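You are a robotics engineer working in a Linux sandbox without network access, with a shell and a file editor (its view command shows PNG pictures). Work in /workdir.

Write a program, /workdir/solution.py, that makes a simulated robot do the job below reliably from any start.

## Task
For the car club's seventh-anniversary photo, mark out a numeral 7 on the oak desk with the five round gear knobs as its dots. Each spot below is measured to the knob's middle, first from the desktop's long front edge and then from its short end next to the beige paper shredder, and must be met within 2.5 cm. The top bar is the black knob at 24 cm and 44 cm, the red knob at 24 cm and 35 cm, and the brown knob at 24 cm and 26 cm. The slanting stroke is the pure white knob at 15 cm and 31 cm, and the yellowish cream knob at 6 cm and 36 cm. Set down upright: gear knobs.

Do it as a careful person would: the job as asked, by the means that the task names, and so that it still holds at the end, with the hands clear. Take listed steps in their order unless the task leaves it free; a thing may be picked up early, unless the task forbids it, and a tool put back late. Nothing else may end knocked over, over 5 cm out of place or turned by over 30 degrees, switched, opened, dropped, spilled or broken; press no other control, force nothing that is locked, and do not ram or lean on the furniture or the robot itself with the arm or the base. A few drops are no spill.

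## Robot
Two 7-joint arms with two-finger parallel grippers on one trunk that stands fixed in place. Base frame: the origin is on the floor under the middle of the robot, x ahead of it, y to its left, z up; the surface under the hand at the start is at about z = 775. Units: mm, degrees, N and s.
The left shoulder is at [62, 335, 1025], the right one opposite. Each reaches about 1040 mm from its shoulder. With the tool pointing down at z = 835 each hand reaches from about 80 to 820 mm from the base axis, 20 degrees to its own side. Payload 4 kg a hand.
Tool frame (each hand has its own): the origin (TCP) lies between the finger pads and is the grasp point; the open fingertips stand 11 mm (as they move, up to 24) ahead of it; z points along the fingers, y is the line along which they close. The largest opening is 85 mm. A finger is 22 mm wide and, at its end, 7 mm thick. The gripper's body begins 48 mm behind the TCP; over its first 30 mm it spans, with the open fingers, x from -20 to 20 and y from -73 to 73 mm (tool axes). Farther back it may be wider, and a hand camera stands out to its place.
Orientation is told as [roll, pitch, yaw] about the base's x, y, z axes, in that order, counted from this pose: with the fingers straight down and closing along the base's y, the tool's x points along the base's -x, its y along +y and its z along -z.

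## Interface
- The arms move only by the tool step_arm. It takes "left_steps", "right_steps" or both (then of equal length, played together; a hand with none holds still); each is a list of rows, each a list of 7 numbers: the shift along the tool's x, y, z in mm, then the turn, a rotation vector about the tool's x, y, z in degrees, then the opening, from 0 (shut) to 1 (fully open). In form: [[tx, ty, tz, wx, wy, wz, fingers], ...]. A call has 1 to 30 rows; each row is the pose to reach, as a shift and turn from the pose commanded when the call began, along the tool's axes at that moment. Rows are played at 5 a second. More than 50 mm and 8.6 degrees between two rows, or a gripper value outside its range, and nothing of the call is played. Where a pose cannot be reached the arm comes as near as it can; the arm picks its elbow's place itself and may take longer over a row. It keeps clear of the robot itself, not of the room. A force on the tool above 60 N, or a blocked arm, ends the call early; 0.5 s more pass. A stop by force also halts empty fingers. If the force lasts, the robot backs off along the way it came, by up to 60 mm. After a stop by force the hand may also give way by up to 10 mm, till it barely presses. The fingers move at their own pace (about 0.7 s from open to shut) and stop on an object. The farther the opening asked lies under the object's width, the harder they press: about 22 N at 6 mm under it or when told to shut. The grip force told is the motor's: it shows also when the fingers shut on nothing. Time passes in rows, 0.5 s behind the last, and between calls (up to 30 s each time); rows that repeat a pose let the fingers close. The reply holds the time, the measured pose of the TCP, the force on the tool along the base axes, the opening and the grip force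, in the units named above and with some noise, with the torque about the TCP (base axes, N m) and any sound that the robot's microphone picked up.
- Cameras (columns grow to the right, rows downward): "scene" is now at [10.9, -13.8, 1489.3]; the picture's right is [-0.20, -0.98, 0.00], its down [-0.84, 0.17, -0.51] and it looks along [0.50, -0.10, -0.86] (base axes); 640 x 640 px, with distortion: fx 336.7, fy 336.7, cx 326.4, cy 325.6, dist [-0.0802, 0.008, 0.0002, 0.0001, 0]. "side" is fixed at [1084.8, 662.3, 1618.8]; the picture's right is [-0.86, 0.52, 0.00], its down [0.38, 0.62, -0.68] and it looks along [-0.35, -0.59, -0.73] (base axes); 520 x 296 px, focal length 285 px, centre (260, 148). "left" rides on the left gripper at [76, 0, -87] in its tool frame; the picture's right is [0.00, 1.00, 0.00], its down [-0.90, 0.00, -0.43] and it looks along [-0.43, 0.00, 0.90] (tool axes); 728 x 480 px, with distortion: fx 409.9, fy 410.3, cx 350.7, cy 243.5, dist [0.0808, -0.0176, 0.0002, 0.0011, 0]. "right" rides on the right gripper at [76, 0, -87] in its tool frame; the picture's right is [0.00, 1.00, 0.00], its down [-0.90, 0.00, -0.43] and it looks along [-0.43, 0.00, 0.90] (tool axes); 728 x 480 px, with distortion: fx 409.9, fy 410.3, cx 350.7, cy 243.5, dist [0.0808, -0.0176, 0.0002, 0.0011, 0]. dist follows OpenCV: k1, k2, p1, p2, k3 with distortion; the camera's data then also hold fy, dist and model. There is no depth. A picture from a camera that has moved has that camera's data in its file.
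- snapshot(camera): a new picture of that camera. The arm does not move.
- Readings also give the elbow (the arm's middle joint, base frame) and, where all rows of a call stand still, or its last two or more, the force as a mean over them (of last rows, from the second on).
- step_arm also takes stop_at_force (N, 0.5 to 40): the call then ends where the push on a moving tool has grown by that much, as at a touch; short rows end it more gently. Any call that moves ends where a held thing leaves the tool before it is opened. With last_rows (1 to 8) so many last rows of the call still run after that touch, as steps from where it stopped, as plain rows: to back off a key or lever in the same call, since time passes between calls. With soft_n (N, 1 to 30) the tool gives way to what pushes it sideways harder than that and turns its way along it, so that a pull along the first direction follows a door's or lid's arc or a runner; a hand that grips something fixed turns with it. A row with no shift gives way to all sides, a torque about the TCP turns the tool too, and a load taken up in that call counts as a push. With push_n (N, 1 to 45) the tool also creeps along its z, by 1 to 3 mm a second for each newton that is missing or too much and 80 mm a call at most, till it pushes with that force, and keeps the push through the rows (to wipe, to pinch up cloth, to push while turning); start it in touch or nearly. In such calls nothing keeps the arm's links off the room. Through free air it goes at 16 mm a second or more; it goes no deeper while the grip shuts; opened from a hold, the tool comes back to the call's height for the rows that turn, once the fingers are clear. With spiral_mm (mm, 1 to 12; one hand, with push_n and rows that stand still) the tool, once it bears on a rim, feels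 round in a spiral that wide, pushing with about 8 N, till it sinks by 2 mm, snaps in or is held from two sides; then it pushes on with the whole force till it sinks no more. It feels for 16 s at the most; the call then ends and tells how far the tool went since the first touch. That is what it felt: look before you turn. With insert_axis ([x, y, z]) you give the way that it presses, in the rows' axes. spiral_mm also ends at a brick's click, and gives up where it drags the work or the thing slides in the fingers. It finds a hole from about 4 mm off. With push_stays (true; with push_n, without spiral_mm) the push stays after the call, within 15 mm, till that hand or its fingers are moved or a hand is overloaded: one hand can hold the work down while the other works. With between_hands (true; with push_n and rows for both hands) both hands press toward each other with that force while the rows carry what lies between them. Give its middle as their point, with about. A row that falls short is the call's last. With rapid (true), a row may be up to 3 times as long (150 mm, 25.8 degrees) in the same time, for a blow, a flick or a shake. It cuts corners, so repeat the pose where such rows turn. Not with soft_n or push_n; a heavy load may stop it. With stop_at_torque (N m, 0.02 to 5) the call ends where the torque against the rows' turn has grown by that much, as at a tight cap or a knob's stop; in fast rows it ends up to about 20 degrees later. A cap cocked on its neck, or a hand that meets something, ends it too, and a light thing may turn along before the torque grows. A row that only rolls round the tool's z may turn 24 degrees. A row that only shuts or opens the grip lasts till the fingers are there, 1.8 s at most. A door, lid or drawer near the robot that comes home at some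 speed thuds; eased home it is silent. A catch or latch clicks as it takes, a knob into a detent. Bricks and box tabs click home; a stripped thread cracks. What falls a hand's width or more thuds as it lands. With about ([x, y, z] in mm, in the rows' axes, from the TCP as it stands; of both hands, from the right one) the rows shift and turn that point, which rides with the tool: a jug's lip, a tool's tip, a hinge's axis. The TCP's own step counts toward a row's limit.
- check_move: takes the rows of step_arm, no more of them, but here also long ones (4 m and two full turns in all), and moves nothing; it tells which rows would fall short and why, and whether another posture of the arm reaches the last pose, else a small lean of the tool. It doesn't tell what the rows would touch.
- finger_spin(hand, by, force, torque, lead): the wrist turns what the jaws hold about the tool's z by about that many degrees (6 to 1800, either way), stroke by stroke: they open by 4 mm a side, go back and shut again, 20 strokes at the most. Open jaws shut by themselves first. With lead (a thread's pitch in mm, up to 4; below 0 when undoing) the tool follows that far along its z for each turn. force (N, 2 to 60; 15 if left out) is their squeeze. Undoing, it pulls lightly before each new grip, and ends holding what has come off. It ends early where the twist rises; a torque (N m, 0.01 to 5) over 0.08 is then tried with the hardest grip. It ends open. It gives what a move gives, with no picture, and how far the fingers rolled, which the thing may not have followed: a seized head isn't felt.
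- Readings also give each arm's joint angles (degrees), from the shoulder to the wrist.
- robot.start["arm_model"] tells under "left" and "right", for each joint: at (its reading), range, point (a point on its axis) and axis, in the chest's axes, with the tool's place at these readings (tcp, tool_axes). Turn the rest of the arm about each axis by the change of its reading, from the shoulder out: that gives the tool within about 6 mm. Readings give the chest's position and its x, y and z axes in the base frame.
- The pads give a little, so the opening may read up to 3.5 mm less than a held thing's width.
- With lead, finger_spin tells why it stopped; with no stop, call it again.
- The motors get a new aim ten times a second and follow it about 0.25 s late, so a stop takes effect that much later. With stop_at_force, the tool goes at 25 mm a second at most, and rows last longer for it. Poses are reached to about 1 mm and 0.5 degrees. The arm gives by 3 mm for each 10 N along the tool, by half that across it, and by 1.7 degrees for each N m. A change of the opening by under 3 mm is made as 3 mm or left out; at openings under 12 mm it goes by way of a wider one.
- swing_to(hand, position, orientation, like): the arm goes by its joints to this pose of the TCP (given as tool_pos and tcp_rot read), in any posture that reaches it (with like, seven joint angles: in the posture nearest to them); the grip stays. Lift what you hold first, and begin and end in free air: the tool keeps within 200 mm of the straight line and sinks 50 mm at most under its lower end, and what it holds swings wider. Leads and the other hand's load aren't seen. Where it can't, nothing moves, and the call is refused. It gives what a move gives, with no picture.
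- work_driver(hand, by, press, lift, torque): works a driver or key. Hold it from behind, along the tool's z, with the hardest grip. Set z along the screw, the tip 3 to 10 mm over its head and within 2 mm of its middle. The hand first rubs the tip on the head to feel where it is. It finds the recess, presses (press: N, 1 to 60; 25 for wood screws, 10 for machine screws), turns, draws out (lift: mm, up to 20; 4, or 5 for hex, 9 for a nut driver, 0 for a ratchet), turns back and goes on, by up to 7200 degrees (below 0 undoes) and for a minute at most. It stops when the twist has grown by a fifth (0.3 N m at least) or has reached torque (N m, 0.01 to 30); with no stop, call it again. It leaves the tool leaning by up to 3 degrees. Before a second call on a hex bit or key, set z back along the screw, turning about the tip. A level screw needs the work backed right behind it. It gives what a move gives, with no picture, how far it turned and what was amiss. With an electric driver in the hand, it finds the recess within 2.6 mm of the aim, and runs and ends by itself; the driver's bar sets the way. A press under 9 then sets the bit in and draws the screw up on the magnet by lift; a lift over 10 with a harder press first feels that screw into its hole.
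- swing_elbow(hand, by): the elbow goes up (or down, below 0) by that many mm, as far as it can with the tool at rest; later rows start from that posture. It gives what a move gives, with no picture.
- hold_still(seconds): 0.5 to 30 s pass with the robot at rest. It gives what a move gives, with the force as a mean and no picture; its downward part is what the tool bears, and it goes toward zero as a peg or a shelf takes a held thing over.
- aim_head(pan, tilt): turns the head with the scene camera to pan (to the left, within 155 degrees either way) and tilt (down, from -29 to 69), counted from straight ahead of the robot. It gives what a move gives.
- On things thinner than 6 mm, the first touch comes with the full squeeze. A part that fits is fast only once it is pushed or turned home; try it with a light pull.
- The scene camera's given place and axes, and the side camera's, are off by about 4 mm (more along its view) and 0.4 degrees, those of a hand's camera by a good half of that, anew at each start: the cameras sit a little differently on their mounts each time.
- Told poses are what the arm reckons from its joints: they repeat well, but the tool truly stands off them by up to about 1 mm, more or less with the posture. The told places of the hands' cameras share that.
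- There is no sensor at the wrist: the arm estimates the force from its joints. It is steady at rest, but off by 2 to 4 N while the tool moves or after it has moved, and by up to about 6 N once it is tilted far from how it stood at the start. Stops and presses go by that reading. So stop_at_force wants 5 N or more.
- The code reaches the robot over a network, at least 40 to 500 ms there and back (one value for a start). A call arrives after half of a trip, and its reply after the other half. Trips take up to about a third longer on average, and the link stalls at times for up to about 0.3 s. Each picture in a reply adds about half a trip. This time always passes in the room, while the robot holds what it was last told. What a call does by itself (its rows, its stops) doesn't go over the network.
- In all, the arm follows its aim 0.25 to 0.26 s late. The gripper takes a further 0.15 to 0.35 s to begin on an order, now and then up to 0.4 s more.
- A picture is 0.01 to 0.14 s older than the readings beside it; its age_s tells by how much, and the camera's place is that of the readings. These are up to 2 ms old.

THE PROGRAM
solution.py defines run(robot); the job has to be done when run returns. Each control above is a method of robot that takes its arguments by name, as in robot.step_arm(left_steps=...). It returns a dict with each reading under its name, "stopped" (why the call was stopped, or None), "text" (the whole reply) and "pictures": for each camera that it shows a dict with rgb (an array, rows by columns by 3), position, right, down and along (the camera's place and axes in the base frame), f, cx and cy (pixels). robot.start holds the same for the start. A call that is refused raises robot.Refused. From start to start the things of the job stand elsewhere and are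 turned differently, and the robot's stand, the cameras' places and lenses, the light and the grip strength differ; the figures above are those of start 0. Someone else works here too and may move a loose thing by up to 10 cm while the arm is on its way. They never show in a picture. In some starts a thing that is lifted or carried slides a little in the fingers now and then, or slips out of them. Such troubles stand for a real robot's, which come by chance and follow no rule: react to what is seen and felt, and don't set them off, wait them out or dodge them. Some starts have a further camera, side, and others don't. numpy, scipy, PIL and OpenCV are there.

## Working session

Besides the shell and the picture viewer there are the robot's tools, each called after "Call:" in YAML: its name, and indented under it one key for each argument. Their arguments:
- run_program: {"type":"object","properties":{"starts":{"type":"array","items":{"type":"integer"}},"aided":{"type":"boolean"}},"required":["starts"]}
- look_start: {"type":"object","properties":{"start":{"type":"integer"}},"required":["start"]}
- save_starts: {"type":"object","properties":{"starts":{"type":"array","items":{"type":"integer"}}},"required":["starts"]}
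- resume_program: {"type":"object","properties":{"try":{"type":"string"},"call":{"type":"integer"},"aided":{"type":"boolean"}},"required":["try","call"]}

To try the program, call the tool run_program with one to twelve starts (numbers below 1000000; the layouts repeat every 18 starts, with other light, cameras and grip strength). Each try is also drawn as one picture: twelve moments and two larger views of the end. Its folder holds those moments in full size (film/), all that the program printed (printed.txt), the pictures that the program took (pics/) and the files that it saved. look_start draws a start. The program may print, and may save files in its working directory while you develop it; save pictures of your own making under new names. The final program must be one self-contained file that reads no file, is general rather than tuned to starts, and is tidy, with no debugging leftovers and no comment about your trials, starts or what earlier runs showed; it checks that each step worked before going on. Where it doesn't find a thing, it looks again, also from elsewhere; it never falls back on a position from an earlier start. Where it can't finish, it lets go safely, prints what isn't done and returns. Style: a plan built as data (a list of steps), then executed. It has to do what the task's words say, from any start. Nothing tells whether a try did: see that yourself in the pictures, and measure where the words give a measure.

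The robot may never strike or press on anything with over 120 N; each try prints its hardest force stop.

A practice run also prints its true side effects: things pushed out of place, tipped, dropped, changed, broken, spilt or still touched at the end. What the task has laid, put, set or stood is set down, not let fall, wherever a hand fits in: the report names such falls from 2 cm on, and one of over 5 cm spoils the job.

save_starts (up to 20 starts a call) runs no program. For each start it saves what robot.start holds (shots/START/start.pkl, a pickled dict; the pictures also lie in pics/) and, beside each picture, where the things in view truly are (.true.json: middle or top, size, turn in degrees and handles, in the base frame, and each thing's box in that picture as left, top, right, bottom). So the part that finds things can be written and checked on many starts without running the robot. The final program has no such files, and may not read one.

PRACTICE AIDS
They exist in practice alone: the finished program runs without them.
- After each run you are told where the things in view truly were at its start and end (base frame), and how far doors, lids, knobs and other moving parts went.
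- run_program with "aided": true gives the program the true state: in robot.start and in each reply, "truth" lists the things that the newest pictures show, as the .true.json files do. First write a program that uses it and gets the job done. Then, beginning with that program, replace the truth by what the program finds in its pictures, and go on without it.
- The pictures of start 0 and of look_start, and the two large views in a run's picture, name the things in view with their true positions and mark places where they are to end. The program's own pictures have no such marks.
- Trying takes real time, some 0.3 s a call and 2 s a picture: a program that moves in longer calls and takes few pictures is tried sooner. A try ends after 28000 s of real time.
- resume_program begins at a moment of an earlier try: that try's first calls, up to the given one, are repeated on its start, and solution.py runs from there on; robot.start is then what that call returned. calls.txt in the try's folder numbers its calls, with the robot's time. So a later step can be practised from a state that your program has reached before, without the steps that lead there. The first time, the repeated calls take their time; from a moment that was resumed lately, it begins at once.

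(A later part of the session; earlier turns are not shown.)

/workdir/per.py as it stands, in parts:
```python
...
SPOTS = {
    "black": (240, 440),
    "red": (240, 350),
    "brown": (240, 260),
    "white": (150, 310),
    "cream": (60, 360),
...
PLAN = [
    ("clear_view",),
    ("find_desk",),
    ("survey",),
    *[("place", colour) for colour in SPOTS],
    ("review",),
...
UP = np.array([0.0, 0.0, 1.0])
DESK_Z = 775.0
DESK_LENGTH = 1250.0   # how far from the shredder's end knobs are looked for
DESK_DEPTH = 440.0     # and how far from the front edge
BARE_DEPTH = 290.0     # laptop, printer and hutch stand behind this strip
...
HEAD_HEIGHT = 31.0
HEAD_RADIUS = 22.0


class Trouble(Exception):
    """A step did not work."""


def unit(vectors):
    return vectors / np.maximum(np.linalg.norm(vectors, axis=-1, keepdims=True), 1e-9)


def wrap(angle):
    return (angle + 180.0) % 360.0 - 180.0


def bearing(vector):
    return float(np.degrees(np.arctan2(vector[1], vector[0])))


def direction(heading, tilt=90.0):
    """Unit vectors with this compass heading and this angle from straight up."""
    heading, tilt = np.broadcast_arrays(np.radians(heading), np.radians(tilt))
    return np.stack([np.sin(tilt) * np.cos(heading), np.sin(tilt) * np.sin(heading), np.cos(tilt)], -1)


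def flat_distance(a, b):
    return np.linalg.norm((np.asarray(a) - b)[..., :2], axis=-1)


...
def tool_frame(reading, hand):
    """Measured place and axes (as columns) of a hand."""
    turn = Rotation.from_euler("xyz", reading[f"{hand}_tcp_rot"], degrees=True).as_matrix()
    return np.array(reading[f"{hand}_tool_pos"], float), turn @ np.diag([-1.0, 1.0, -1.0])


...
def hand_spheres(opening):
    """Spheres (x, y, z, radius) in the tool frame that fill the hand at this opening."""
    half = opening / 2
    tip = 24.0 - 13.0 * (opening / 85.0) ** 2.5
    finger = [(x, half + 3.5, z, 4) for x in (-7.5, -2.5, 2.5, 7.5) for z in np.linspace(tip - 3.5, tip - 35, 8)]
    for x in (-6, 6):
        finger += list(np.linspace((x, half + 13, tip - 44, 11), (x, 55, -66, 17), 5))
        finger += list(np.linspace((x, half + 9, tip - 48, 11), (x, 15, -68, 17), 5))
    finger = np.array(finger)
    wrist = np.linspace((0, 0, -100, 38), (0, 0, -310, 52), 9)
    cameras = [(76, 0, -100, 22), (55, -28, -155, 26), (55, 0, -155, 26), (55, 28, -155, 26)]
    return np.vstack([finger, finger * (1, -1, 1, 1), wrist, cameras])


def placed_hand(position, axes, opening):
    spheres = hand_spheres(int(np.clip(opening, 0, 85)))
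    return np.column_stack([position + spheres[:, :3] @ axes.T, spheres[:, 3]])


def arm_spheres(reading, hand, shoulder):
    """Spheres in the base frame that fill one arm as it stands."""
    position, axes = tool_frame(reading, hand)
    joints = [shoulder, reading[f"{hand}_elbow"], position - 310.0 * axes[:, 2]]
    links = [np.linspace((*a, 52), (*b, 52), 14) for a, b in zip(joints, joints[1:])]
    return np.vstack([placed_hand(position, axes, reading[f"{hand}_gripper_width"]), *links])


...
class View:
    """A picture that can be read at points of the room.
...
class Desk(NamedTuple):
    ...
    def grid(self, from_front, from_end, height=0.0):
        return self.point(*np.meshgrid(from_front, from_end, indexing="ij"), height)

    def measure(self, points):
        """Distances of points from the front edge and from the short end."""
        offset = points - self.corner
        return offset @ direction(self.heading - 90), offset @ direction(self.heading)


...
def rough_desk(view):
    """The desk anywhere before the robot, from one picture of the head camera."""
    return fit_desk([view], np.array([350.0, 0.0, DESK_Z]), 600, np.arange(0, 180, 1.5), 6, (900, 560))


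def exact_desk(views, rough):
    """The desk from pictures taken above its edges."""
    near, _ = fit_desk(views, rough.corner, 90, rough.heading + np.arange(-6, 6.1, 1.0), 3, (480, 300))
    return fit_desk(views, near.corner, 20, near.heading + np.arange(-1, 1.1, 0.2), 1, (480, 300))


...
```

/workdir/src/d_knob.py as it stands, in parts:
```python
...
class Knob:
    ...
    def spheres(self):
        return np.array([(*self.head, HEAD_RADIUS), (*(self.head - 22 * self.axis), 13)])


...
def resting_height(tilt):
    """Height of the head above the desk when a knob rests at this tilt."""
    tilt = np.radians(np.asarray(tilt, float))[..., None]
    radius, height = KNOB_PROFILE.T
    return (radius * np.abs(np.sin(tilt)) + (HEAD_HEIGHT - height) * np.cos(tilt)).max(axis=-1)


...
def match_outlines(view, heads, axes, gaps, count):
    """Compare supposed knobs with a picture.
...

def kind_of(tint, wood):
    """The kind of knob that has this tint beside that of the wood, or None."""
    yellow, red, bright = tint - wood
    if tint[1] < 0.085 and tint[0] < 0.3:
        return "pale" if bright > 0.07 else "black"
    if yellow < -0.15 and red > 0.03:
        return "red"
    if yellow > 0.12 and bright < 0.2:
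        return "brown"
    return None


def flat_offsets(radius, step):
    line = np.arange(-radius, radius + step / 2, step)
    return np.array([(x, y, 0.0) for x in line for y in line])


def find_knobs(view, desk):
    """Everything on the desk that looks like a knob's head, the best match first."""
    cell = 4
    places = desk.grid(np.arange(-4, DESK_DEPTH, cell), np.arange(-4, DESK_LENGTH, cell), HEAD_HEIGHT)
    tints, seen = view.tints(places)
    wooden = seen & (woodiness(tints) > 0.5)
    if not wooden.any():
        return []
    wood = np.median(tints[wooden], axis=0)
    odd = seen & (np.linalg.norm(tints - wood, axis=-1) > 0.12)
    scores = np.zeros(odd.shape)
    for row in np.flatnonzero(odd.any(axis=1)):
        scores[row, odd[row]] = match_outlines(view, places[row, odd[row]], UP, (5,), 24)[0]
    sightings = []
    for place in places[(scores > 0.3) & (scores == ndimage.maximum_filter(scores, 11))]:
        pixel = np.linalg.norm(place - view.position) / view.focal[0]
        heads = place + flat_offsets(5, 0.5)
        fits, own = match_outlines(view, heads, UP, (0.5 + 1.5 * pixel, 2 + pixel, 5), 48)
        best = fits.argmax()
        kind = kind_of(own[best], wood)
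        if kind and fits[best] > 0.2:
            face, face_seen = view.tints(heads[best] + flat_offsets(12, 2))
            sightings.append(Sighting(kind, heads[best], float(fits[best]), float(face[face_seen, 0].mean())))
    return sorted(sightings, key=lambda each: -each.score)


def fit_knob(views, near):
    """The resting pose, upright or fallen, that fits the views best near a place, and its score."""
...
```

```bash
cd /workdir; python3 - <<'E'
s=open('src/d_knob.py').read()
old=s[s.index("def kind_of"):s.index("def flat_offsets")]
new='''def kind_of(tint, wood):
    """The kind of knob that has this tint where the desk has that of `wood`, or None."""
    yellow, red, bright = tint
    if red < 0.095:
        return "pale" if bright > wood[2] + 0.08 else "black"
    if yellow < -0.4 * red and red > 0.25:
        return "red"
    if yellow > 0.5 * red:
        return "brown"
    return None


'''
s=s.replace(old,new).replace("axis=-1) > 0.12)","axis=-1) > 0.1)")
s=s.replace("np.arange(-4, DESK_DEPTH, cell), np.arange(-4, DESK_LENGTH, cell)","np.arange(8, DESK_DEPTH, cell), np.arange(8, DESK_LENGTH, cell)")
s=s.replace("(scores > 0.3)","(scores > 0.25)").replace("fits[best] > 0.2","fits[best] > 0.15")
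open('src/d_knob.py','w').write(s)
s=open('src/a_head.py').read()
s=s.replace('''HEAD_RADIUS = 22.0
''','''HEAD_RADIUS = 22.0
KINDS = {"black": "black", "red": "red", "brown": "brown", "white": "pale", "cream": "pale"}
GOOD_MATCH = 0.5

HAND_LENGTH = 310.0    # wrist to TCP
WRIST_REACH = 712.0    # shoulder to wrist, with the elbow still bent
CARRY_HEIGHT = 30.0    # under a carried knob: room to slide in the fingers, yet only a short fall
HOVER = 52.0           # this far above a grip the fingertips clear the knobs' tops
ON_SPOT = 12.0         # a knob measured this near to its spot is left there
''')
open('src/a_head.py','w').write(s)
s=open('src/b_body.py').read().replace("position - 310.0 * axes","position - HAND_LENGTH * axes").replace("(0, 0, -310, 52)","(0, 0, -HAND_LENGTH, 52)")
open('src/b_body.py','w').write(s)
E
cat > src/e_arm.py <<'E'
# ---------------------------------------------------------------- moving an arm

class Pose(NamedTuple):
    """The fingers lean from straight down toward `heading`; at roll 0 the camera is on that side too."""
    position: np.ndarray
    heading: float
    lean: float
    roll: float = 0.0

    @property
    def axes(self):
        return Rotation.from_euler("ZYZ", [self.heading, 180 - self.lean, 180 + self.roll], degrees=True).as_matrix()

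    @property
    def angles(self):
        return np.array(self[1:], float)

    def shifted(self, shift):
        return self._replace(position=self.position + shift)

    def toward(self, other, share):
        return Pose(*(a + (b - a) * share for a, b in zip(self, other)))


class Body:
    """The robot's controls, with its latest readings."""

    def __init__(self, robot):
        self.robot = robot
        self.reading = robot.start
        chest, chest_axes = np.array(robot.start["chest position"]), np.array(robot.start["chest axes"])
        self.shoulders = {hand: chest + np.array(model["point"][1]) @ chest_axes
                          for hand, model in robot.start["arm_model"].items()}

    def do(self, control, **arguments):
        """Work a control; gives why it was stopped, or None."""
        try:
            reply = getattr(self.robot, control)(**arguments)
        except self.robot.Refused as refusal:
            raise Trouble(f"{control} was refused: {refusal}") from refusal
        self.reading = {**self.reading, **reply}
        return reply["stopped"]

    def view(self, camera):
        self.do("snapshot", camera=camera)
        arms = [arm_spheres(self.reading, hand, shoulder) for hand, shoulder in self.shoulders.items()]
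        return View(self.reading["pictures"][camera], np.vstack(arms))


class Arm:
    def __init__(self, body, hand):
        self.body, self.hand = body, hand
        self.shoulder = body.shoulders[hand]
        self.opening = 85.0
        position, axes = tool_frame(body.reading, hand)
        heading = self.outward(position)
        wrist = body.reading[f"{hand}_joint angles"][6]
        self.pose = Pose(position, heading, 0.0, wrist + wrap(heading - bearing(axes[:, 0]) - wrist))

    def outward(self, point):
        return bearing(point - self.shoulder)

    def reaches(self, pose):
        return np.linalg.norm(pose.position - HAND_LENGTH * pose.axes[:, 2] - self.shoulder) <= WRIST_REACH

    @property
    def holding(self):
        return self.body.reading[f"{self.hand}_gripper_width"] > self.opening + 3

    def move(self, *waypoints, speed=180.0, guard=None):
        """Go through the poses; with a guard, only until a touch of that force. Gives why it stopped, or None."""
        poses, last = [], self.pose
        for waypoint in waypoints:
            count = int(max(5 * np.linalg.norm(waypoint.position - last.position) / speed,
                            np.abs(waypoint.angles - last.angles).sum() / 7)) + 1
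            poses += [last.toward(waypoint, (index + 1) / count) for index in range(count)]
            last = waypoint
        poses.append(last)
        options = {"stop_at_force": guard} if guard else {}
        while poses:
            position, axes = tool_frame(self.body.reading, self.hand)
            rows = [np.r_[(pose.position - position) @ axes,
                          Rotation.from_matrix(axes.T @ pose.axes).as_rotvec(degrees=True)] for pose in poses[:30]]
            lead = int(max(np.linalg.norm(rows[0][:3]) / 48, np.linalg.norm(rows[0][3:]) / 8.4))
            rows = ([rows[0] * (index + 1) / (lead + 1) for index in range(lead)] + rows)[:30]
            steps = [[*map(float, row), float(self.opening) / 85] for row in rows]
            stopped = self.body.do("step_arm", **{f"{self.hand}_steps": steps}, **options)
            played, poses = [self.pose, *poses[:30 - lead]], poses[30 - lead:]
            self.pose = min(played, key=self.miss) if stopped else played[-1]
            missed = self.miss(self.pose)
            self.pose = self.pose._replace(position=tool_frame(self.body.reading, self.hand)[0])
            if stopped or missed > 15:
                return stopped or "the pose was out of reach"
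        return None

    def miss(self, pose):
        """How far the hand is from a pose, in mm plus degrees."""
        position, axes = tool_frame(self.body.reading, self.hand)
        turn = Rotation.from_matrix(axes.T @ pose.axes).magnitude()
        return np.linalg.norm(pose.position - position) + np.degrees(turn)

    def travel(self, pose):
        """Go to a pose in free air, keeping above the knobs."""
        safe = DESK_Z + (140 if abs(pose.roll - self.pose.roll) > 20 else 105)
        rise, sink = (max(safe - each.position[2], 0) * UP for each in (self.pose, pose))
        if self.pose.position[2] < DESK_Z + 75:
            self.move(self.pose.shifted(rise), speed=90)
        elif rise.any():
            self.move(self.pose.shifted(rise))
        stopped = self.move(pose.shifted(sink), pose)
        if stopped:
            raise Trouble(f"the {self.hand} arm did not get there: {stopped}")

    def set_fingers(self, opening):
        self.opening = opening
        self.body.do("step_arm", **{f"{self.hand}_steps": [[0, 0, 0, 0, 0, 0, float(opening) / 85]] * 3})

    def viewpoint(self, target, distance):
        """A pose whose camera looks at the target from this far, as steeply as the arm's reach allows."""
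        for lean in range(25, 70, 3):
            pose = Pose(target, self.outward(target), lean)
            pose = pose.shifted(pose.axes @ -(np.array([76, 0, -87]) + distance * np.array([-0.43, 0, 0.9])))
            if self.reaches(pose):
                return pose
        raise Trouble("the place is too far away to look at")

    def rest(self, ahead, aside, roll):
        """Hold the hand high and to its own side, out of the head camera's way."""
        position = self.shoulder + (ahead, aside * np.sign(self.shoulder[1]), 55)
        self.travel(Pose(position, self.outward(position), 0.0, roll))


E
cat > src/f_plan.py <<'E'
# ---------------------------------------------------------------- choosing grips and ways

class Transfer(NamedTuple):
    grip: Pose
    put: Pose
    width: float  # of the knob between the fingers

    @property
    def opening(self):
        return self.width + 17


class Planner:
    """Works out how to move one knob among the others."""

    def __init__(self, arm, desk, knob, others):
        self.arm, self.desk, self.knob = arm, desk, knob
        self.obstacles = np.vstack([np.empty((0, 4)), *(other.spheres() for other in others)])

    def clearance(self, spheres):
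        """Least gap between these spheres and the other knobs."""
        distances = np.linalg.norm(spheres[:, None, :3] - self.obstacles[:, :3], axis=-1)
        return (distances - spheres[:, 3:] - self.obstacles[:, 3]).min(initial=100.0)

    def awkwardness(self, pose, opening):
        """Cost of working in a pose: little room round the hand, or a twisted arm."""
        if not (self.arm.reaches(pose) and self.arm.reaches(pose.shifted(80 * UP))):
            return np.inf
        hand = placed_hand(pose.position, pose.axes, opening)
        beyond = (self.desk.measure(hand[:, :3])[0] + hand[:, 3]).max() - BARE_DEPTH
        twist = abs(wrap(pose.heading - self.arm.outward(pose.position))) + abs(pose.roll) / 3
        return max(12 - self.clearance(hand), 0) ** 2 + max(beyond, 0) / 2 + twist / 5

    def grip_at(self, heading, lean, roll):
        """The grip on the knob's head with these angles, and the knob's width in it."""
        pose = Pose(self.knob.head, heading, lean, roll)
        _, closing, pointing = pose.axes.T
        slant = np.degrees(np.arccos(np.clip(closing @ self.knob.axis, -1, 1)))
        behind, ahead = resting_height([slant, 180 - slant])
        pose = pose.shifted(closing * (ahead - behind) / 2 - 3 * pointing)
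        return pose.shifted(max(DESK_Z + 33 - lean / 9 - pose.position[2], 0) * UP), float(ahead + behind)

    def carried(self, grip, pose):
        """The knob as it is when the hand, having gripped it, comes to a pose."""
        turn = pose.axes @ grip.axes.T
        return Knob(pose.position + turn @ (self.knob.head - grip.position), turn @ self.knob.axis)

    def put_at(self, grip, place, heading, lean, roll):
        """The pose with these angles in which the gripped knob rests on the desk at a place."""
        pose = Pose(np.array([*place[:2], DESK_Z]), heading, lean, roll)
        knob = self.carried(grip, pose)
        return pose.shifted(pose.position - knob.head + resting_height(knob.tilt) * UP)

    def attitudes(self, place, lean):
        """Angles with this lean in which the fingers close level."""
        outward = self.arm.outward(place)
        if lean == 0:
            return [(outward, 0, roll) for roll in range(-150, 151, 15)]
        return [(outward + turn, lean, 0) for turn in range(-60, 61, 10)]

    def shift(self, place):
        """Take the knob to a place with its tilt unchanged. A fallen one is turned foot outward."""
        options = []
        for lean in (0, *range(15, 61, 5)):
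            puts = [(self.awkwardness(Pose(place, *angles), 61), angles) for angles in self.attitudes(place, lean)]
            for angles in self.attitudes(self.knob.head, lean):
                grip, width = self.grip_at(*angles)
                cost = self.awkwardness(grip, width + 17) + lean / 3 + 80 * abs(grip.axes[:, 1] @ self.knob.axis)
                for put_cost, (heading, _, roll) in puts:
                    foot = bearing(-self.knob.axis) + (heading - roll) - (grip.heading - grip.roll)
                    askew = 0 if self.knob.upright else abs(wrap(foot - self.arm.outward(place)))
                    options.append((cost + put_cost + min(askew, 40) + askew / 10, grip, width, (heading, lean, roll)))
        cost, grip, width, angles = min(options, key=lambda option: option[0])
        if not np.isfinite(cost):
            raise Trouble("it is out of reach")
        return Transfer(grip, self.put_at(grip, place, *angles), width)

    def stand_up(self):
        """The next move toward standing a fallen knob on its foot.

        Half a roll of the leaning hand tips the knob by the two leans together.
        Where it lies badly for that, it first goes to an open place.
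        """
        head, tilt = self.knob.head, self.knob.tilt
        outward = self.arm.outward(head)
        askew = wrap(bearing(-self.knob.axis) - outward)
        if tilt > 125:
            first, second, askew = (outward, 35, 180), (outward, 45, 0), 0
        else:
            lean = min(0.62 * tilt, 64)
            first, second = (outward + askew, lean, 0), (outward, min(tilt - lean, 44), 180)
        grip, width = self.grip_at(*first)
        move = Transfer(grip, self.put_at(grip, head, *second), width)
        if abs(askew) < 30 and max(self.awkwardness(pose, move.opening) for pose in (grip, move.put)) < 40:
            return move
        return self.shift(self.open_place())

    def open_place(self, keep_free=None):
        """A place in easy reach, away from the edges, with room for a flat hand before it."""
        def cost(place):
            lane = np.linspace(place, place - 170 * direction(self.arm.outward(place)), 6)
            room = self.clearance(np.column_stack([lane, np.full(6, 75)]))
            taken = keep_free is not None and flat_distance(place, keep_free) < 100
            return (10 * max(15 - room, 0) + 1000 * taken + flat_distance(place, self.knob.head) / 5
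                    + 2 * max(flat_distance(place, self.arm.shoulder) - 670, 0) - self.desk.measure(place)[0] / 2)

        return min(self.desk.grid(np.arange(90, 211, 20), np.arange(100, 800, 20), HEAD_HEIGHT).reshape(-1, 3), key=cost)

    def route(self, start, goal):
        """Points of a smooth way over the bare desk, round the other knobs and away from the edges."""
        cell = 8
        rows, columns = np.arange(0, DESK_DEPTH, cell), np.arange(0, DESK_LENGTH, cell)
        places = self.desk.grid(rows, columns).reshape(-1, 3)
        from_front, from_end = self.desk.measure(places)
        room = (flat_distance(places[:, None], self.obstacles[:, :3]) - self.obstacles[:, 3]).min(1, initial=100.0)
        toll = (1 + (np.maximum(75 - room, 0) / 18) ** 4 + (np.maximum(from_front - BARE_DEPTH + 45, 0) / 5) ** 2
                + (np.maximum(130 - np.minimum(from_front, from_end), 0) / 50) ** 2)
        index = np.arange(len(places)).reshape(len(rows), len(columns))
        pairs = [(index[1:], index[:-1]), (index[:, 1:], index[:, :-1]),
                 (index[1:, 1:], index[:-1, :-1]), (index[1:, :-1], index[:-1, 1:])]
        a, b = (np.concatenate([pair[side].ravel() for pair in pairs]) for side in (0, 1))
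        graph = sparse.csr_matrix(((toll[a] + toll[b]) * flat_distance(places[a], places[b]), (a, b)), (len(places),) * 2)
        first, last = (flat_distance(places, point).argmin() for point in (start, goal))
        _, onward = dijkstra(graph, directed=False, indices=last, return_predecessors=True)
        chain = [first]
        while chain[-1] != last:
            chain.append(onward[chain[-1]])
        points = np.vstack([start, places[chain[1:-1]], goal])[:, :2]
        for _ in range(8):
            points[1:-1] = (points[:-2] + 2 * points[1:-1] + points[2:]) / 4
        return np.vstack([points[:-1:2], points[-1]])

    def carrying_poses(self, move):
        """Poses from above the grip to above the put, raised further only where the way is too tight."""
        points = self.route(move.grip.position, move.put.position)
        level = max(move.grip.position[2], move.put.position[2]) + CARRY_HEIGHT
        poses = [move.grip.toward(move.put, share)._replace(position=np.array([*point, level]))
                 for point, share in zip(points, np.linspace(0, 1, len(points)))]
        if len(poses) < 8:
            poses = [poses[0]] + [a.toward(b, step / 4) for a, b in zip(poses, poses[1:]) for step in range(1, 5)]
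        rises = []
        for pose in poses:
            load = np.vstack([placed_hand(pose.position, pose.axes, move.width), self.carried(move.grip, pose).spheres()])
            rises.append(next((rise for rise in range(0, 40, 5) if self.clearance(load + (0, 0, rise, 0)) > 6), 40))
        return [pose.shifted(rise * UP) for pose, rise in zip(poses, ndimage.maximum_filter1d(rises, 5))]


E
cat > src/g_job.py <<'E'
# ---------------------------------------------------------------- the job

class Job:
    def __init__(self, robot):
        self.body = Body(robot)
        self.arm = Arm(self.body, "left")
        self.desk = None
        self.knobs = {}    # colour: Knob, as last seen
        self.done = set()  # colours last seen upright on their spots

    # Steps of the plan

    def clear_view(self):
        idle = Arm(self.body, "right")
        idle.rest(240, 255, idle.pose.roll)
        self.withdraw()

    def find_desk(self):
        """Find the corner roughly with the head camera, then measure its two edges from above."""
        for pan, tilt in ((0, 52), (-25, 58), (20, 45)):
            self.withdraw()
            self.body.do("aim_head", pan=pan, tilt=tilt)
            rough, score = rough_desk(self.body.view("scene"))
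            if score < 0.25:
                continue
            views = [self.view_of(rough.point(*place), 350) for place in ((50, 300), (70, 50))]
            desk, score = exact_desk(views, rough)
            if score > 0.3:
                self.desk = desk
                return
        raise Trouble("the desk's corner was not found")

    def survey(self):
        """Find the knobs with the head camera, then measure their places with the hand's."""
        self.overlook()
        measured = set()
        for colour in list(self.knobs):
            if colour not in measured:
                measured |= self.glance(self.knobs[colour].head, 300)
        for knob in self.knobs.values():
            knob.disturbed = False

    def place(self, colour):
        """Work on a knob until a look from above shows it upright on its spot."""
        spot, trouble = self.spot(colour), "it did not stay on its spot"
        self.done.discard(colour)
        for _ in range(14):
            knob = self.inspect(colour)
            if knob.upright and flat_distance(knob.head, spot) < ON_SPOT:
                self.done.add(colour)
                return
            blocker = next((other for other, each in self.knobs.items()
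                            if other != colour and flat_distance(each.head, spot) < 66), None)
            try:
                if not knob.upright:
                    planner = self.planner(colour)
                    self.transfer(planner, planner.stand_up())
                elif blocker:
                    self.move_aside(blocker, spot)
                else:
                    planner = self.planner(colour)
                    self.transfer(planner, planner.shift(spot))
            except Trouble as error:
                trouble = str(error)
                print(f"{colour} knob: {trouble}; looking again")
                self.let_go()
        raise Trouble(trouble)

    def review(self):
        """Check the whole figure from above, and again with the hands clear; mend what is off."""
        middle = np.mean([self.spot(colour) for colour in SPOTS], axis=0)
        for _ in range(3):
            seen = self.glance(middle, 330)
            doubtful = [colour for colour in SPOTS if colour not in seen & self.done or not self.on_spot(colour)]
            if not doubtful:
                self.overlook()
                doubtful = [colour for colour in SPOTS if not self.on_spot(colour)]
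            if not doubtful:
                return
            for colour in doubtful:
                self.attempt("place", colour)

    # Looking

    def spot(self, colour):
        return self.desk.point(*SPOTS[colour], HEAD_HEIGHT)

    def on_spot(self, colour):
        return flat_distance(self.knobs[colour].head, self.spot(colour)) < ON_SPOT

    def withdraw(self):
        self.arm.rest(370, 65, 0.0)

    def view_of(self, target, distance):
        self.arm.travel(self.arm.viewpoint(target, distance))
        return self.body.view(self.arm.hand)

    def remember(self, colour, head):
        knob = self.knobs.setdefault(colour, Knob(head, disturbed=True))
        knob.disturbed |= bool(flat_distance(knob.head, head) > ON_SPOT)
        knob.head = head

    def overlook(self):
        """Look over the desk with the head camera; gives all its sightings.

        It places things only roughly, but it tells cream from white, which the
        hand's camera overexposes.
        """
        self.withdraw()
        sightings = find_knobs(self.body.view("scene"), self.desk)
        named = self.name(sightings, by_tint=True)
        for colour, sighting in named.items():
            if colour not in self.knobs or (sighting.score > 0.68
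                                            and flat_distance(sighting.head, self.knobs[colour].head) > 45):
                self.remember(colour, sighting.head)
        return sightings

    def name(self, sightings, by_tint=False):
        """Give each colour its best sighting. Pale ones go by tint, or else by where they were last."""
        good = [each for each in sightings if each.score > GOOD_MATCH]
        named = {each.kind: each for each in reversed(good) if each.kind != "pale"}
        pale = [each for each in good if each.kind == "pale" and each.score > 0.6][:2]
        known = [colour for colour in ("white", "cream") if colour in self.knobs]
        if len(pale) == 2 and (by_tint or not known):
            named["white"], named["cream"] = sorted(pale, key=lambda each: each.yellowness)
        elif pale:
            def cost(colour, each):
                if colour in known:
                    return np.sqrt(flat_distance(each.head, self.knobs[colour].head))
                return 11 + (each.yellowness - 0.05) * (1 if colour == "white" else -1)

            order = min((("white", "cream"), ("cream", "white")), key=lambda order: sum(map(cost, order, pale)))
            named.update(zip(order, pale))
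        return named

    def take_in(self, view, wanted=None):
        """Note the knobs in a picture of the hand's camera; gives their colours."""
        sightings = find_knobs(view, self.desk)
        weak = [index for index, each in enumerate(sightings) if each.kind == KINDS.get(wanted) and each.score < 0.65]
        for index in weak[:3]:
            fallen, score = fit_knob([view], sightings[index].head)
            if score > sightings[index].score:
                sightings[index] = sightings[index]._replace(head=fallen.head, score=score)
        named = self.name(sorted(sightings, key=lambda each: -each.score))
        for colour, sighting in named.items():
            self.remember(colour, sighting.head)
        return set(named)

    def glance(self, target, distance, wanted=None):
        """Look at a place, if the hand gets there; gives the colours seen."""
        try:
            return self.take_in(self.view_of(target, distance), wanted)
        except Trouble:
            return set()

    def search_places(self, colour):
        """Where to look for a lost knob: round its last place, where the head camera suggests, all along the desk."""
        if colour in self.knobs:
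            yield self.knobs[colour].head
        yield from [each.head for each in self.overlook() if each.kind == KINDS[colour]][:3]
        yield from self.desk.grid((190, 70), np.arange(100, 1001, 225), HEAD_HEIGHT).reshape(-1, 3)

    def search(self, colour):
        for place in self.search_places(colour):
            from_front, from_end = self.desk.measure(place)
            if colour in self.glance(self.desk.point(min(from_front, BARE_DEPTH - 50), from_end), 360, colour):
                return
        self.knobs.pop(colour, None)
        raise Trouble(f"the {colour} knob is not to be seen on the desk")

    def inspect(self, colour):
        """Measure a knob's place and tilt from close by; from three sides if it may have toppled."""
        for nudge in ((0, 0, 0), (0, 0, 0), (-45, 0, 0), (0, 45, 0), (0, -45, 0)):
            if colour in self.knobs:
                knob = self.knobs[colour]
                aim = knob.head
                views = [self.view_of(aim + nudge, 205)]
                if colour in self.take_in(views[0], colour):
                    if flat_distance(knob.head, aim) > 30:
                        continue
                    fitted, score = fit_knob(views, knob.head)
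                    if knob.disturbed or not fitted.upright:
                        fitted, score = fit_knob(views + self.side_views(), fitted.head)
                    if score > 0.35:
                        self.knobs[colour] = fitted
                        return fitted
                    continue
            self.search(colour)
        raise Trouble(f"no clear view of the {colour} knob")

    def side_views(self):
        centre, views = self.arm.pose, []
        for side in (-110, 110):
            pose = centre.shifted(side * centre.axes[:, 1] - 50 * direction(centre.heading))
            too_deep = max(self.desk.measure(pose.position)[0] - (BARE_DEPTH - 50), 0)
            self.arm.travel(pose.shifted(too_deep * direction(self.desk.heading + 90)))
            views.append(self.body.view(self.arm.hand))
        return views

    # Handling

    def planner(self, colour):
        others = [knob for other, knob in self.knobs.items() if other != colour]
        return Planner(self.arm, self.desk, self.knobs[colour], others)

    def move_aside(self, colour, spot):
        """Clear another knob's spot."""
        if flat_distance(self.inspect(colour).head, spot) < 66:
            self.done.discard(colour)
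            planner = self.planner(colour)
            self.transfer(planner, planner.shift(planner.open_place(keep_free=spot)))

    def transfer(self, planner, move):
        """Grip the knob, carry it low over the desk, set it down and lift the hand away."""
        arm, knob = self.arm, planner.knob
        way = planner.carrying_poses(move)
        result = planner.carried(move.grip, move.put)
        arm.opening = move.opening
        arm.travel(move.grip.shifted(HOVER * UP))
        if arm.move(move.grip.shifted(self.drift(knob)), speed=25, guard=10):
            raise Trouble("the fingers met something on the way down")
        arm.set_fingers(move.width - 9)
        knob.disturbed = True
        if not arm.holding:
            raise Trouble("the fingers closed on nothing")
        stopped = arm.move(*way, speed=85)
        knob.head = np.array([*arm.pose.position[:2], knob.head[2]])
        if not arm.holding:
            raise Trouble("it slipped out of the fingers")
        if stopped:
            raise Trouble(stopped)
        self.set_down(move.put.position[2])
        knob.head, knob.axis, knob.disturbed = result.head, result.axis, not (knob.upright and arm.holding)
        arm.set_fingers(move.opening)

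    def drift(self, knob):
        """A last look from just above: the small shift from where the knob was measured."""
        offsets = flat_offsets(9, 0.5)
        scores, _ = match_outlines(self.body.view(self.arm.hand), knob.head + offsets, knob.axis, (1, 2.5, 5), 48)
        if scores.max() < 0.35 or np.abs(offsets[scores.argmax()]).max() > 8:
            raise Trouble("it is no longer where it was seen")
        return offsets[scores.argmax()]

    def set_down(self, level):
        """Lower the held knob until it stands on the desk, which is expected with the TCP at this level.

        A touch higher up means that it has slid in the fingers, and counts once it is felt twice.
        """
        arm, touch = self.arm, np.inf
        for _ in range(5):
            stopped = arm.move(arm.pose.shifted((level - 3 - arm.pose.position[2]) * UP), speed=15, guard=6)
            earlier, touch = touch, arm.pose.position[2]
            if not stopped or not arm.holding or touch < level + 3 or abs(touch - earlier) < 2:
                return
            arm.move(arm.pose.shifted(3 * UP))

    def let_go(self):
        """Set down whatever is held, and raise the hand clear of the knobs."""
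        if self.arm.holding:
            self.set_down(DESK_Z + HEAD_HEIGHT)
            self.arm.set_fingers(min(self.arm.opening + 26, 85))
        self.arm.move(self.arm.pose.shifted(max(DESK_Z + 105 - self.arm.pose.position[2], 0) * UP), speed=90)

    # Running the plan

    def attempt(self, step, *arguments):
        """Do a step; tells whether it worked."""
        try:
            getattr(self, step)(*arguments)
            return True
        except Trouble as trouble:
            print(f"{' '.join((step, *arguments))} failed: {trouble}")
            return False


def run(robot):
    job = Job(robot)
    for step, *arguments in PLAN:
        if not job.attempt(step, *arguments) and step != "place":
            break
    job.attempt("let_go")
    job.attempt("withdraw")
    left_over = [colour for colour in SPOTS if colour not in job.done]
    if left_over:
        print("Not done: these knobs are not standing on their spots:", ", ".join(left_over))
    else:
        print("Done: all five knobs stand on their spots.")
E
cat > dev.py <<'E'


# ======== development wrapper
import pickle, builtins
def log(*a):
    with open('log.txt','a') as f: builtins.print(*a,file=f)
def print(*a): builtins.print(*a); log('PRINT',*a)
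_N=[0]
_view=Body.view
def view(self,camera):
    v=_view(self,camera); r=self.reading; p=dict(r['pictures'][camera]); p['rgb']=cv2.imencode('.png',np.asarray(p['rgb']))[1]
    body=np.vstack([arm_spheres(r,h,s) for h,s in self.shoulders.items()])
    pickle.dump(dict(pic=p,truth=r.get('truth'),pose=tool_frame(r,'left'),body=body),open(f'{_N[0]:03d}_{camera}.pkl','wb')); log('  pic',_N[0],camera); _N[0]+=1
    return v
Body.view=view
_do=Body.do
def do(self,c,**k):
    s=_do(self,c,**k); r=self.reading
    if c!='snapshot':
        extra=[x[:150] for x in r['text'].split('\n') if not x.startswith(('t:','left_','right_','chest','head','left joints','right joints'))]
        log('   mv t',r['t'],r['left_tool_pos'],'F',r['left_wrist_force'],'w',r['left_gripper_width'],r['left_grasp_force'],'J',[round(j) for j in r['left_joint angles']],extra or '')
    return s
Body.do=do
def tk(job,p):
    K=[t for t in job.body.reading.get('truth') or [] if t['name']=='gear knob']
    if not K: return ''
    t=min(K,key=lambda t:flat_distance(t['centre'],p)); return ('err',np.round(p-t['centre'],1).tolist(),'tilt',t['tilt'])
_ins=Job.inspect
def ins(self,c):
    k=_ins(self,c); log('INSPECT',c,np.round(self.desk.measure(k.head)),'tilt',round(k.tilt),'foot',round(wrap(bearing(-k.axis)-self.arm.outward(k.head))),*tk(self,k.head-7*k.axis)); return k
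Job.inspect=ins
_tr=Job.transfer
def tr(self,pl,m):
    log('TRANSFER',np.round(self.desk.measure(m.grip.position)),m.grip.angles.round(),'->',np.round(self.desk.measure(m.put.position)),m.put.angles.round(),'w',round(m.width),'z',m.grip.position[2].round(),m.put.position[2].round()); _tr(self,pl,m)
Job.transfer=tr
_dr=Job.drift
def dr(self,k):
    d=_dr(self,k); log(' drift',d,*tk(self,k.head+d-7*k.axis)); return d
Job.drift=dr
_sd=Job.set_down
def sd(self,level):
    _sd(self,level); log(' setdown',round(self.arm.pose.position[2]-level,1),self.arm.holding)
Job.set_down=sd
_fd=Job.find_desk
def fd(self):
    _fd(self); log('DESK',self.desk.corner.round(1),round(self.desk.heading,1))
Job.find_desk=fd
E
cat > build.sh <<'E'
cat src/[a-g]_*.py > per.py
cat per.py "$@" > solution.py
python3 -c "import solution"
E
sh build.sh dev.py
```

```text
(no output)
```

Call:
run_program:
  starts: [5,12]
  aided: true

```text
start 5: the program ran to its end; ended at 316 s after 171 calls; force stops 0; side effects: none; picture: runs/006_start5/film.png
truly, at the start (base frame, mm): gear knob middle [704.0, 38.0, 799.0], turned 166.0 degrees; oak desk top [665.0, 43.0, 775.0], turned -135.0 degrees; gear knob middle [615.0, 82.0, 799.0], turned -76.0 degrees; gear knob middle [791.0, 105.0, 799.0], turned -96.0 degrees; gear knob middle [707.0, 184.0, 799.0], turned -45.0 degrees; gear knob middle [347.0, -236.0, 799.0], turned 118.0 degrees; label printer print key middle [589.0, -405.0, 877.0], slid to -0.0 (shut 0.0, open 3.0); CD case middle [665.0, -444.0, 1207.0], turned -135.0 degrees; CD case middle [681.0, -428.0, 1207.0], turned -135.0 degrees; CD case middle [688.0, -420.0, 1207.0], turned -135.0 degrees; CD case middle [642.0, -468.0, 1207.0], turned -135.0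 degrees; CD case middle [651.0, -461.0, 1207.0], turned -135.0 degrees; CD case middle [633.0, -474.0, 1207.0], turned -135.0 degrees; CD case middle [675.0, -438.0, 1207.0], turned -135.0 degrees; CD case middle [660.0, -455.0, 1207.0], turned -135.0 degrees; CD case middle [626.0, -483.0, 1207.0], turned -135.0 degrees
truly, at the end (base frame, mm): gear knob middle [663.0, -105.0, 799.0], turned -42.0 degrees; oak desk top [665.0, 43.0, 775.0], turned -135.0 degrees; gear knob middle [592.0, -169.0, 799.0], turned -87.0 degrees; gear knob middle [535.0, -238.0, 799.0], turned -130.0 degrees; gear knob middle [502.0, -137.0, 799.0], turned -78.0 degrees; gear knob middle [474.0, -35.0, 799.0], turned 140.0 degrees; CD case middle [579.0, -529.0, 1207.0], turned -135.0 degrees; CD case middle [590.0, -524.0, 1207.0], turned -135.0 degrees; CD case middle [596.0, -515.0, 1207.0], turned -135.0 degrees; CD case middle [603.0, -506.0, 1207.0], turned -135.0 degrees; CD case middle [614.0, -501.0, 1207.0], turned -135.0 degrees; CD case middle [618.0, -491.0, 1207.0], turned -135.0 degrees; CD case middle [626.0, -483.0, 1207.0], turned -135.0 degrees; CD case middle [633.0, -474.0, 1207.0], turned -135.0 degrees; CD case middle [642.0, -468.0, 1207.0], turned -135.0 degrees; CD case middle [651.0, -461.0, 1207.0], turned -135.0 degrees
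truly, parts that move: label printer print key slides from 0 (shut) to 3 (open) mm: -0 at the start, -0 to -0 on the way, -0 at the end; laptop lid turns from 0 (shut) to 100 (open) degrees: -0 at the start, -0 to -0 on the way, -0 at the end; keyboard pad3 key slides from 0 (shut) to 3 (open) mm: -0 at the start, -0 to -0 on the way, -0 at the end; keyboard pad2 key slides from 0 (shut) to 3 (open) mm: -0 at the start, -0 to -0 on the way, -0 at the end; keyboard pad1 key slides from 0 (shut) to 3 (open) mm: -0 at the start, -0 to -0 on the way, -0 at the end; keyboard pad0 key slides from 0 (shut) to 3 (open) mm: -0 at the start, -0 to -0 on the way, -0 at the end; top desk drawer slides from 0 (shut) to 450 (open) mm: 0 at the start, 0 to 0 on the way, 0 at the end; computer power key slides from 0 (shut) to 3 (open) mm: -0 at the start, -0 to -0 on the way, -0 at the end
black knob: it slipped out of the fingers; looking again
black knob: it slipped out of the fingers; looking again
red knob: it slipped out of the fingers; looking again
Done: all five knobs stand on their spots.

start 12: the program ran to its end; ended at 273 s after 144 calls; force stops 0; side effects: none; picture: runs/006_start12/film.png
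truly, at the start (base frame, mm): gear knob middle [793.0, 72.0, 799.0], turned 87.0 degrees; oak desk top [771.0, 78.0, 775.0], turned -135.0 degrees; gear knob middle [758.0, 154.0, 799.0], turned 176.0 degrees; gear knob middle [882.0, 123.0, 799.0], turned 169.0 degrees; gear knob middle [813.0, 220.0, 799.0], turned -45.0 degrees; gear knob middle [426.0, -225.0, 799.0], turned 113.0 degrees; CD case middle [709.0, -471.0, 1207.0], turned -135.0 degrees; CD case middle [724.0, -455.0, 1207.0], turned -135.0 degrees; CD case middle [732.0, -447.0, 1207.0], turned -135.0 degrees; CD case middle [739.0, -439.0, 1207.0], turned -135.0 degrees; CD case middle [685.0, -494.0, 1207.0], turned -135.0 degrees; CD case middle [702.0, -480.0, 1207.0], turned -135.0 degrees; CD case middle [748.0, -432.0, 1207.0], turned -135.0 degrees; CD case middle [720.0, -466.0, 1207.0], turned -135.0 degrees; CD case middle [696.0, -489.0, 1207.0], turned -135.0 degrees; CD case middle [757.0, -425.0, 1207.0], turned -135.0 degrees
truly, at the end (base frame, mm): gear knob middle [769.0, -71.0, 799.0], turned 78.0 degrees; oak desk top [771.0, 78.0, 775.0], turned -135.0 degrees; gear knob middle [703.0, -134.0, 799.0], turned 158.0 degrees; gear knob middle [643.0, -197.0, 799.0], turned 151.0 degrees; gear knob middle [609.0, -97.0, 799.0], turned -66.0 degrees; gear knob middle [584.0, 1.0, 799.0], turned 137.0 degrees; CD case middle [685.0, -494.0, 1207.0], turned -135.0 degrees; CD case middle [696.0, -489.0, 1207.0], turned -135.0 degrees; CD case middle [702.0, -480.0, 1207.0], turned -135.0 degrees; CD case middle [709.0, -471.0, 1207.0], turned -135.0 degrees
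truly, parts that move: label printer print key slides from 0 (shut) to 3 (open) mm: -0 at the start, -0 to -0 on the way, -0 at the end; laptop lid turns from 0 (shut) to 100 (open) degrees: -0 at the start, -0 to -0 on the way, -0 at the end; keyboard pad6 key slides from 0 (shut) to 3 (open) mm: -0 at the start, -0 to -0 on the way, -0 at the end; keyboard pad3 key slides from 0 (shut) to 3 (open) mm: -0 at the start, -0 to -0 on the way, -0 at the end; keyboard pad5 key slides from 0 (shut) to 3 (open) mm: -0 at the start, -0 to -0 on the way, -0 at the end; keyboard pad2 key slides from 0 (shut) to 3 (open) mm: -0 at the start, -0 to -0 on the way, -0 at the end; keyboard pad4 key slides from 0 (shut) to 3 (open) mm: -0 at the start, -0 to -0 on the way, -0 at the end; keyboard pad1 key slides from 0 (shut) to 3 (open) mm: -0 at the start, -0 to -0 on the way, -0 at the end
brown knob: it slipped out of the fingers; looking again
brown knob: it slipped out of the fingers; looking again
white knob: it slipped out of the fingers; looking again
Done: all five knobs stand on their spots.
```

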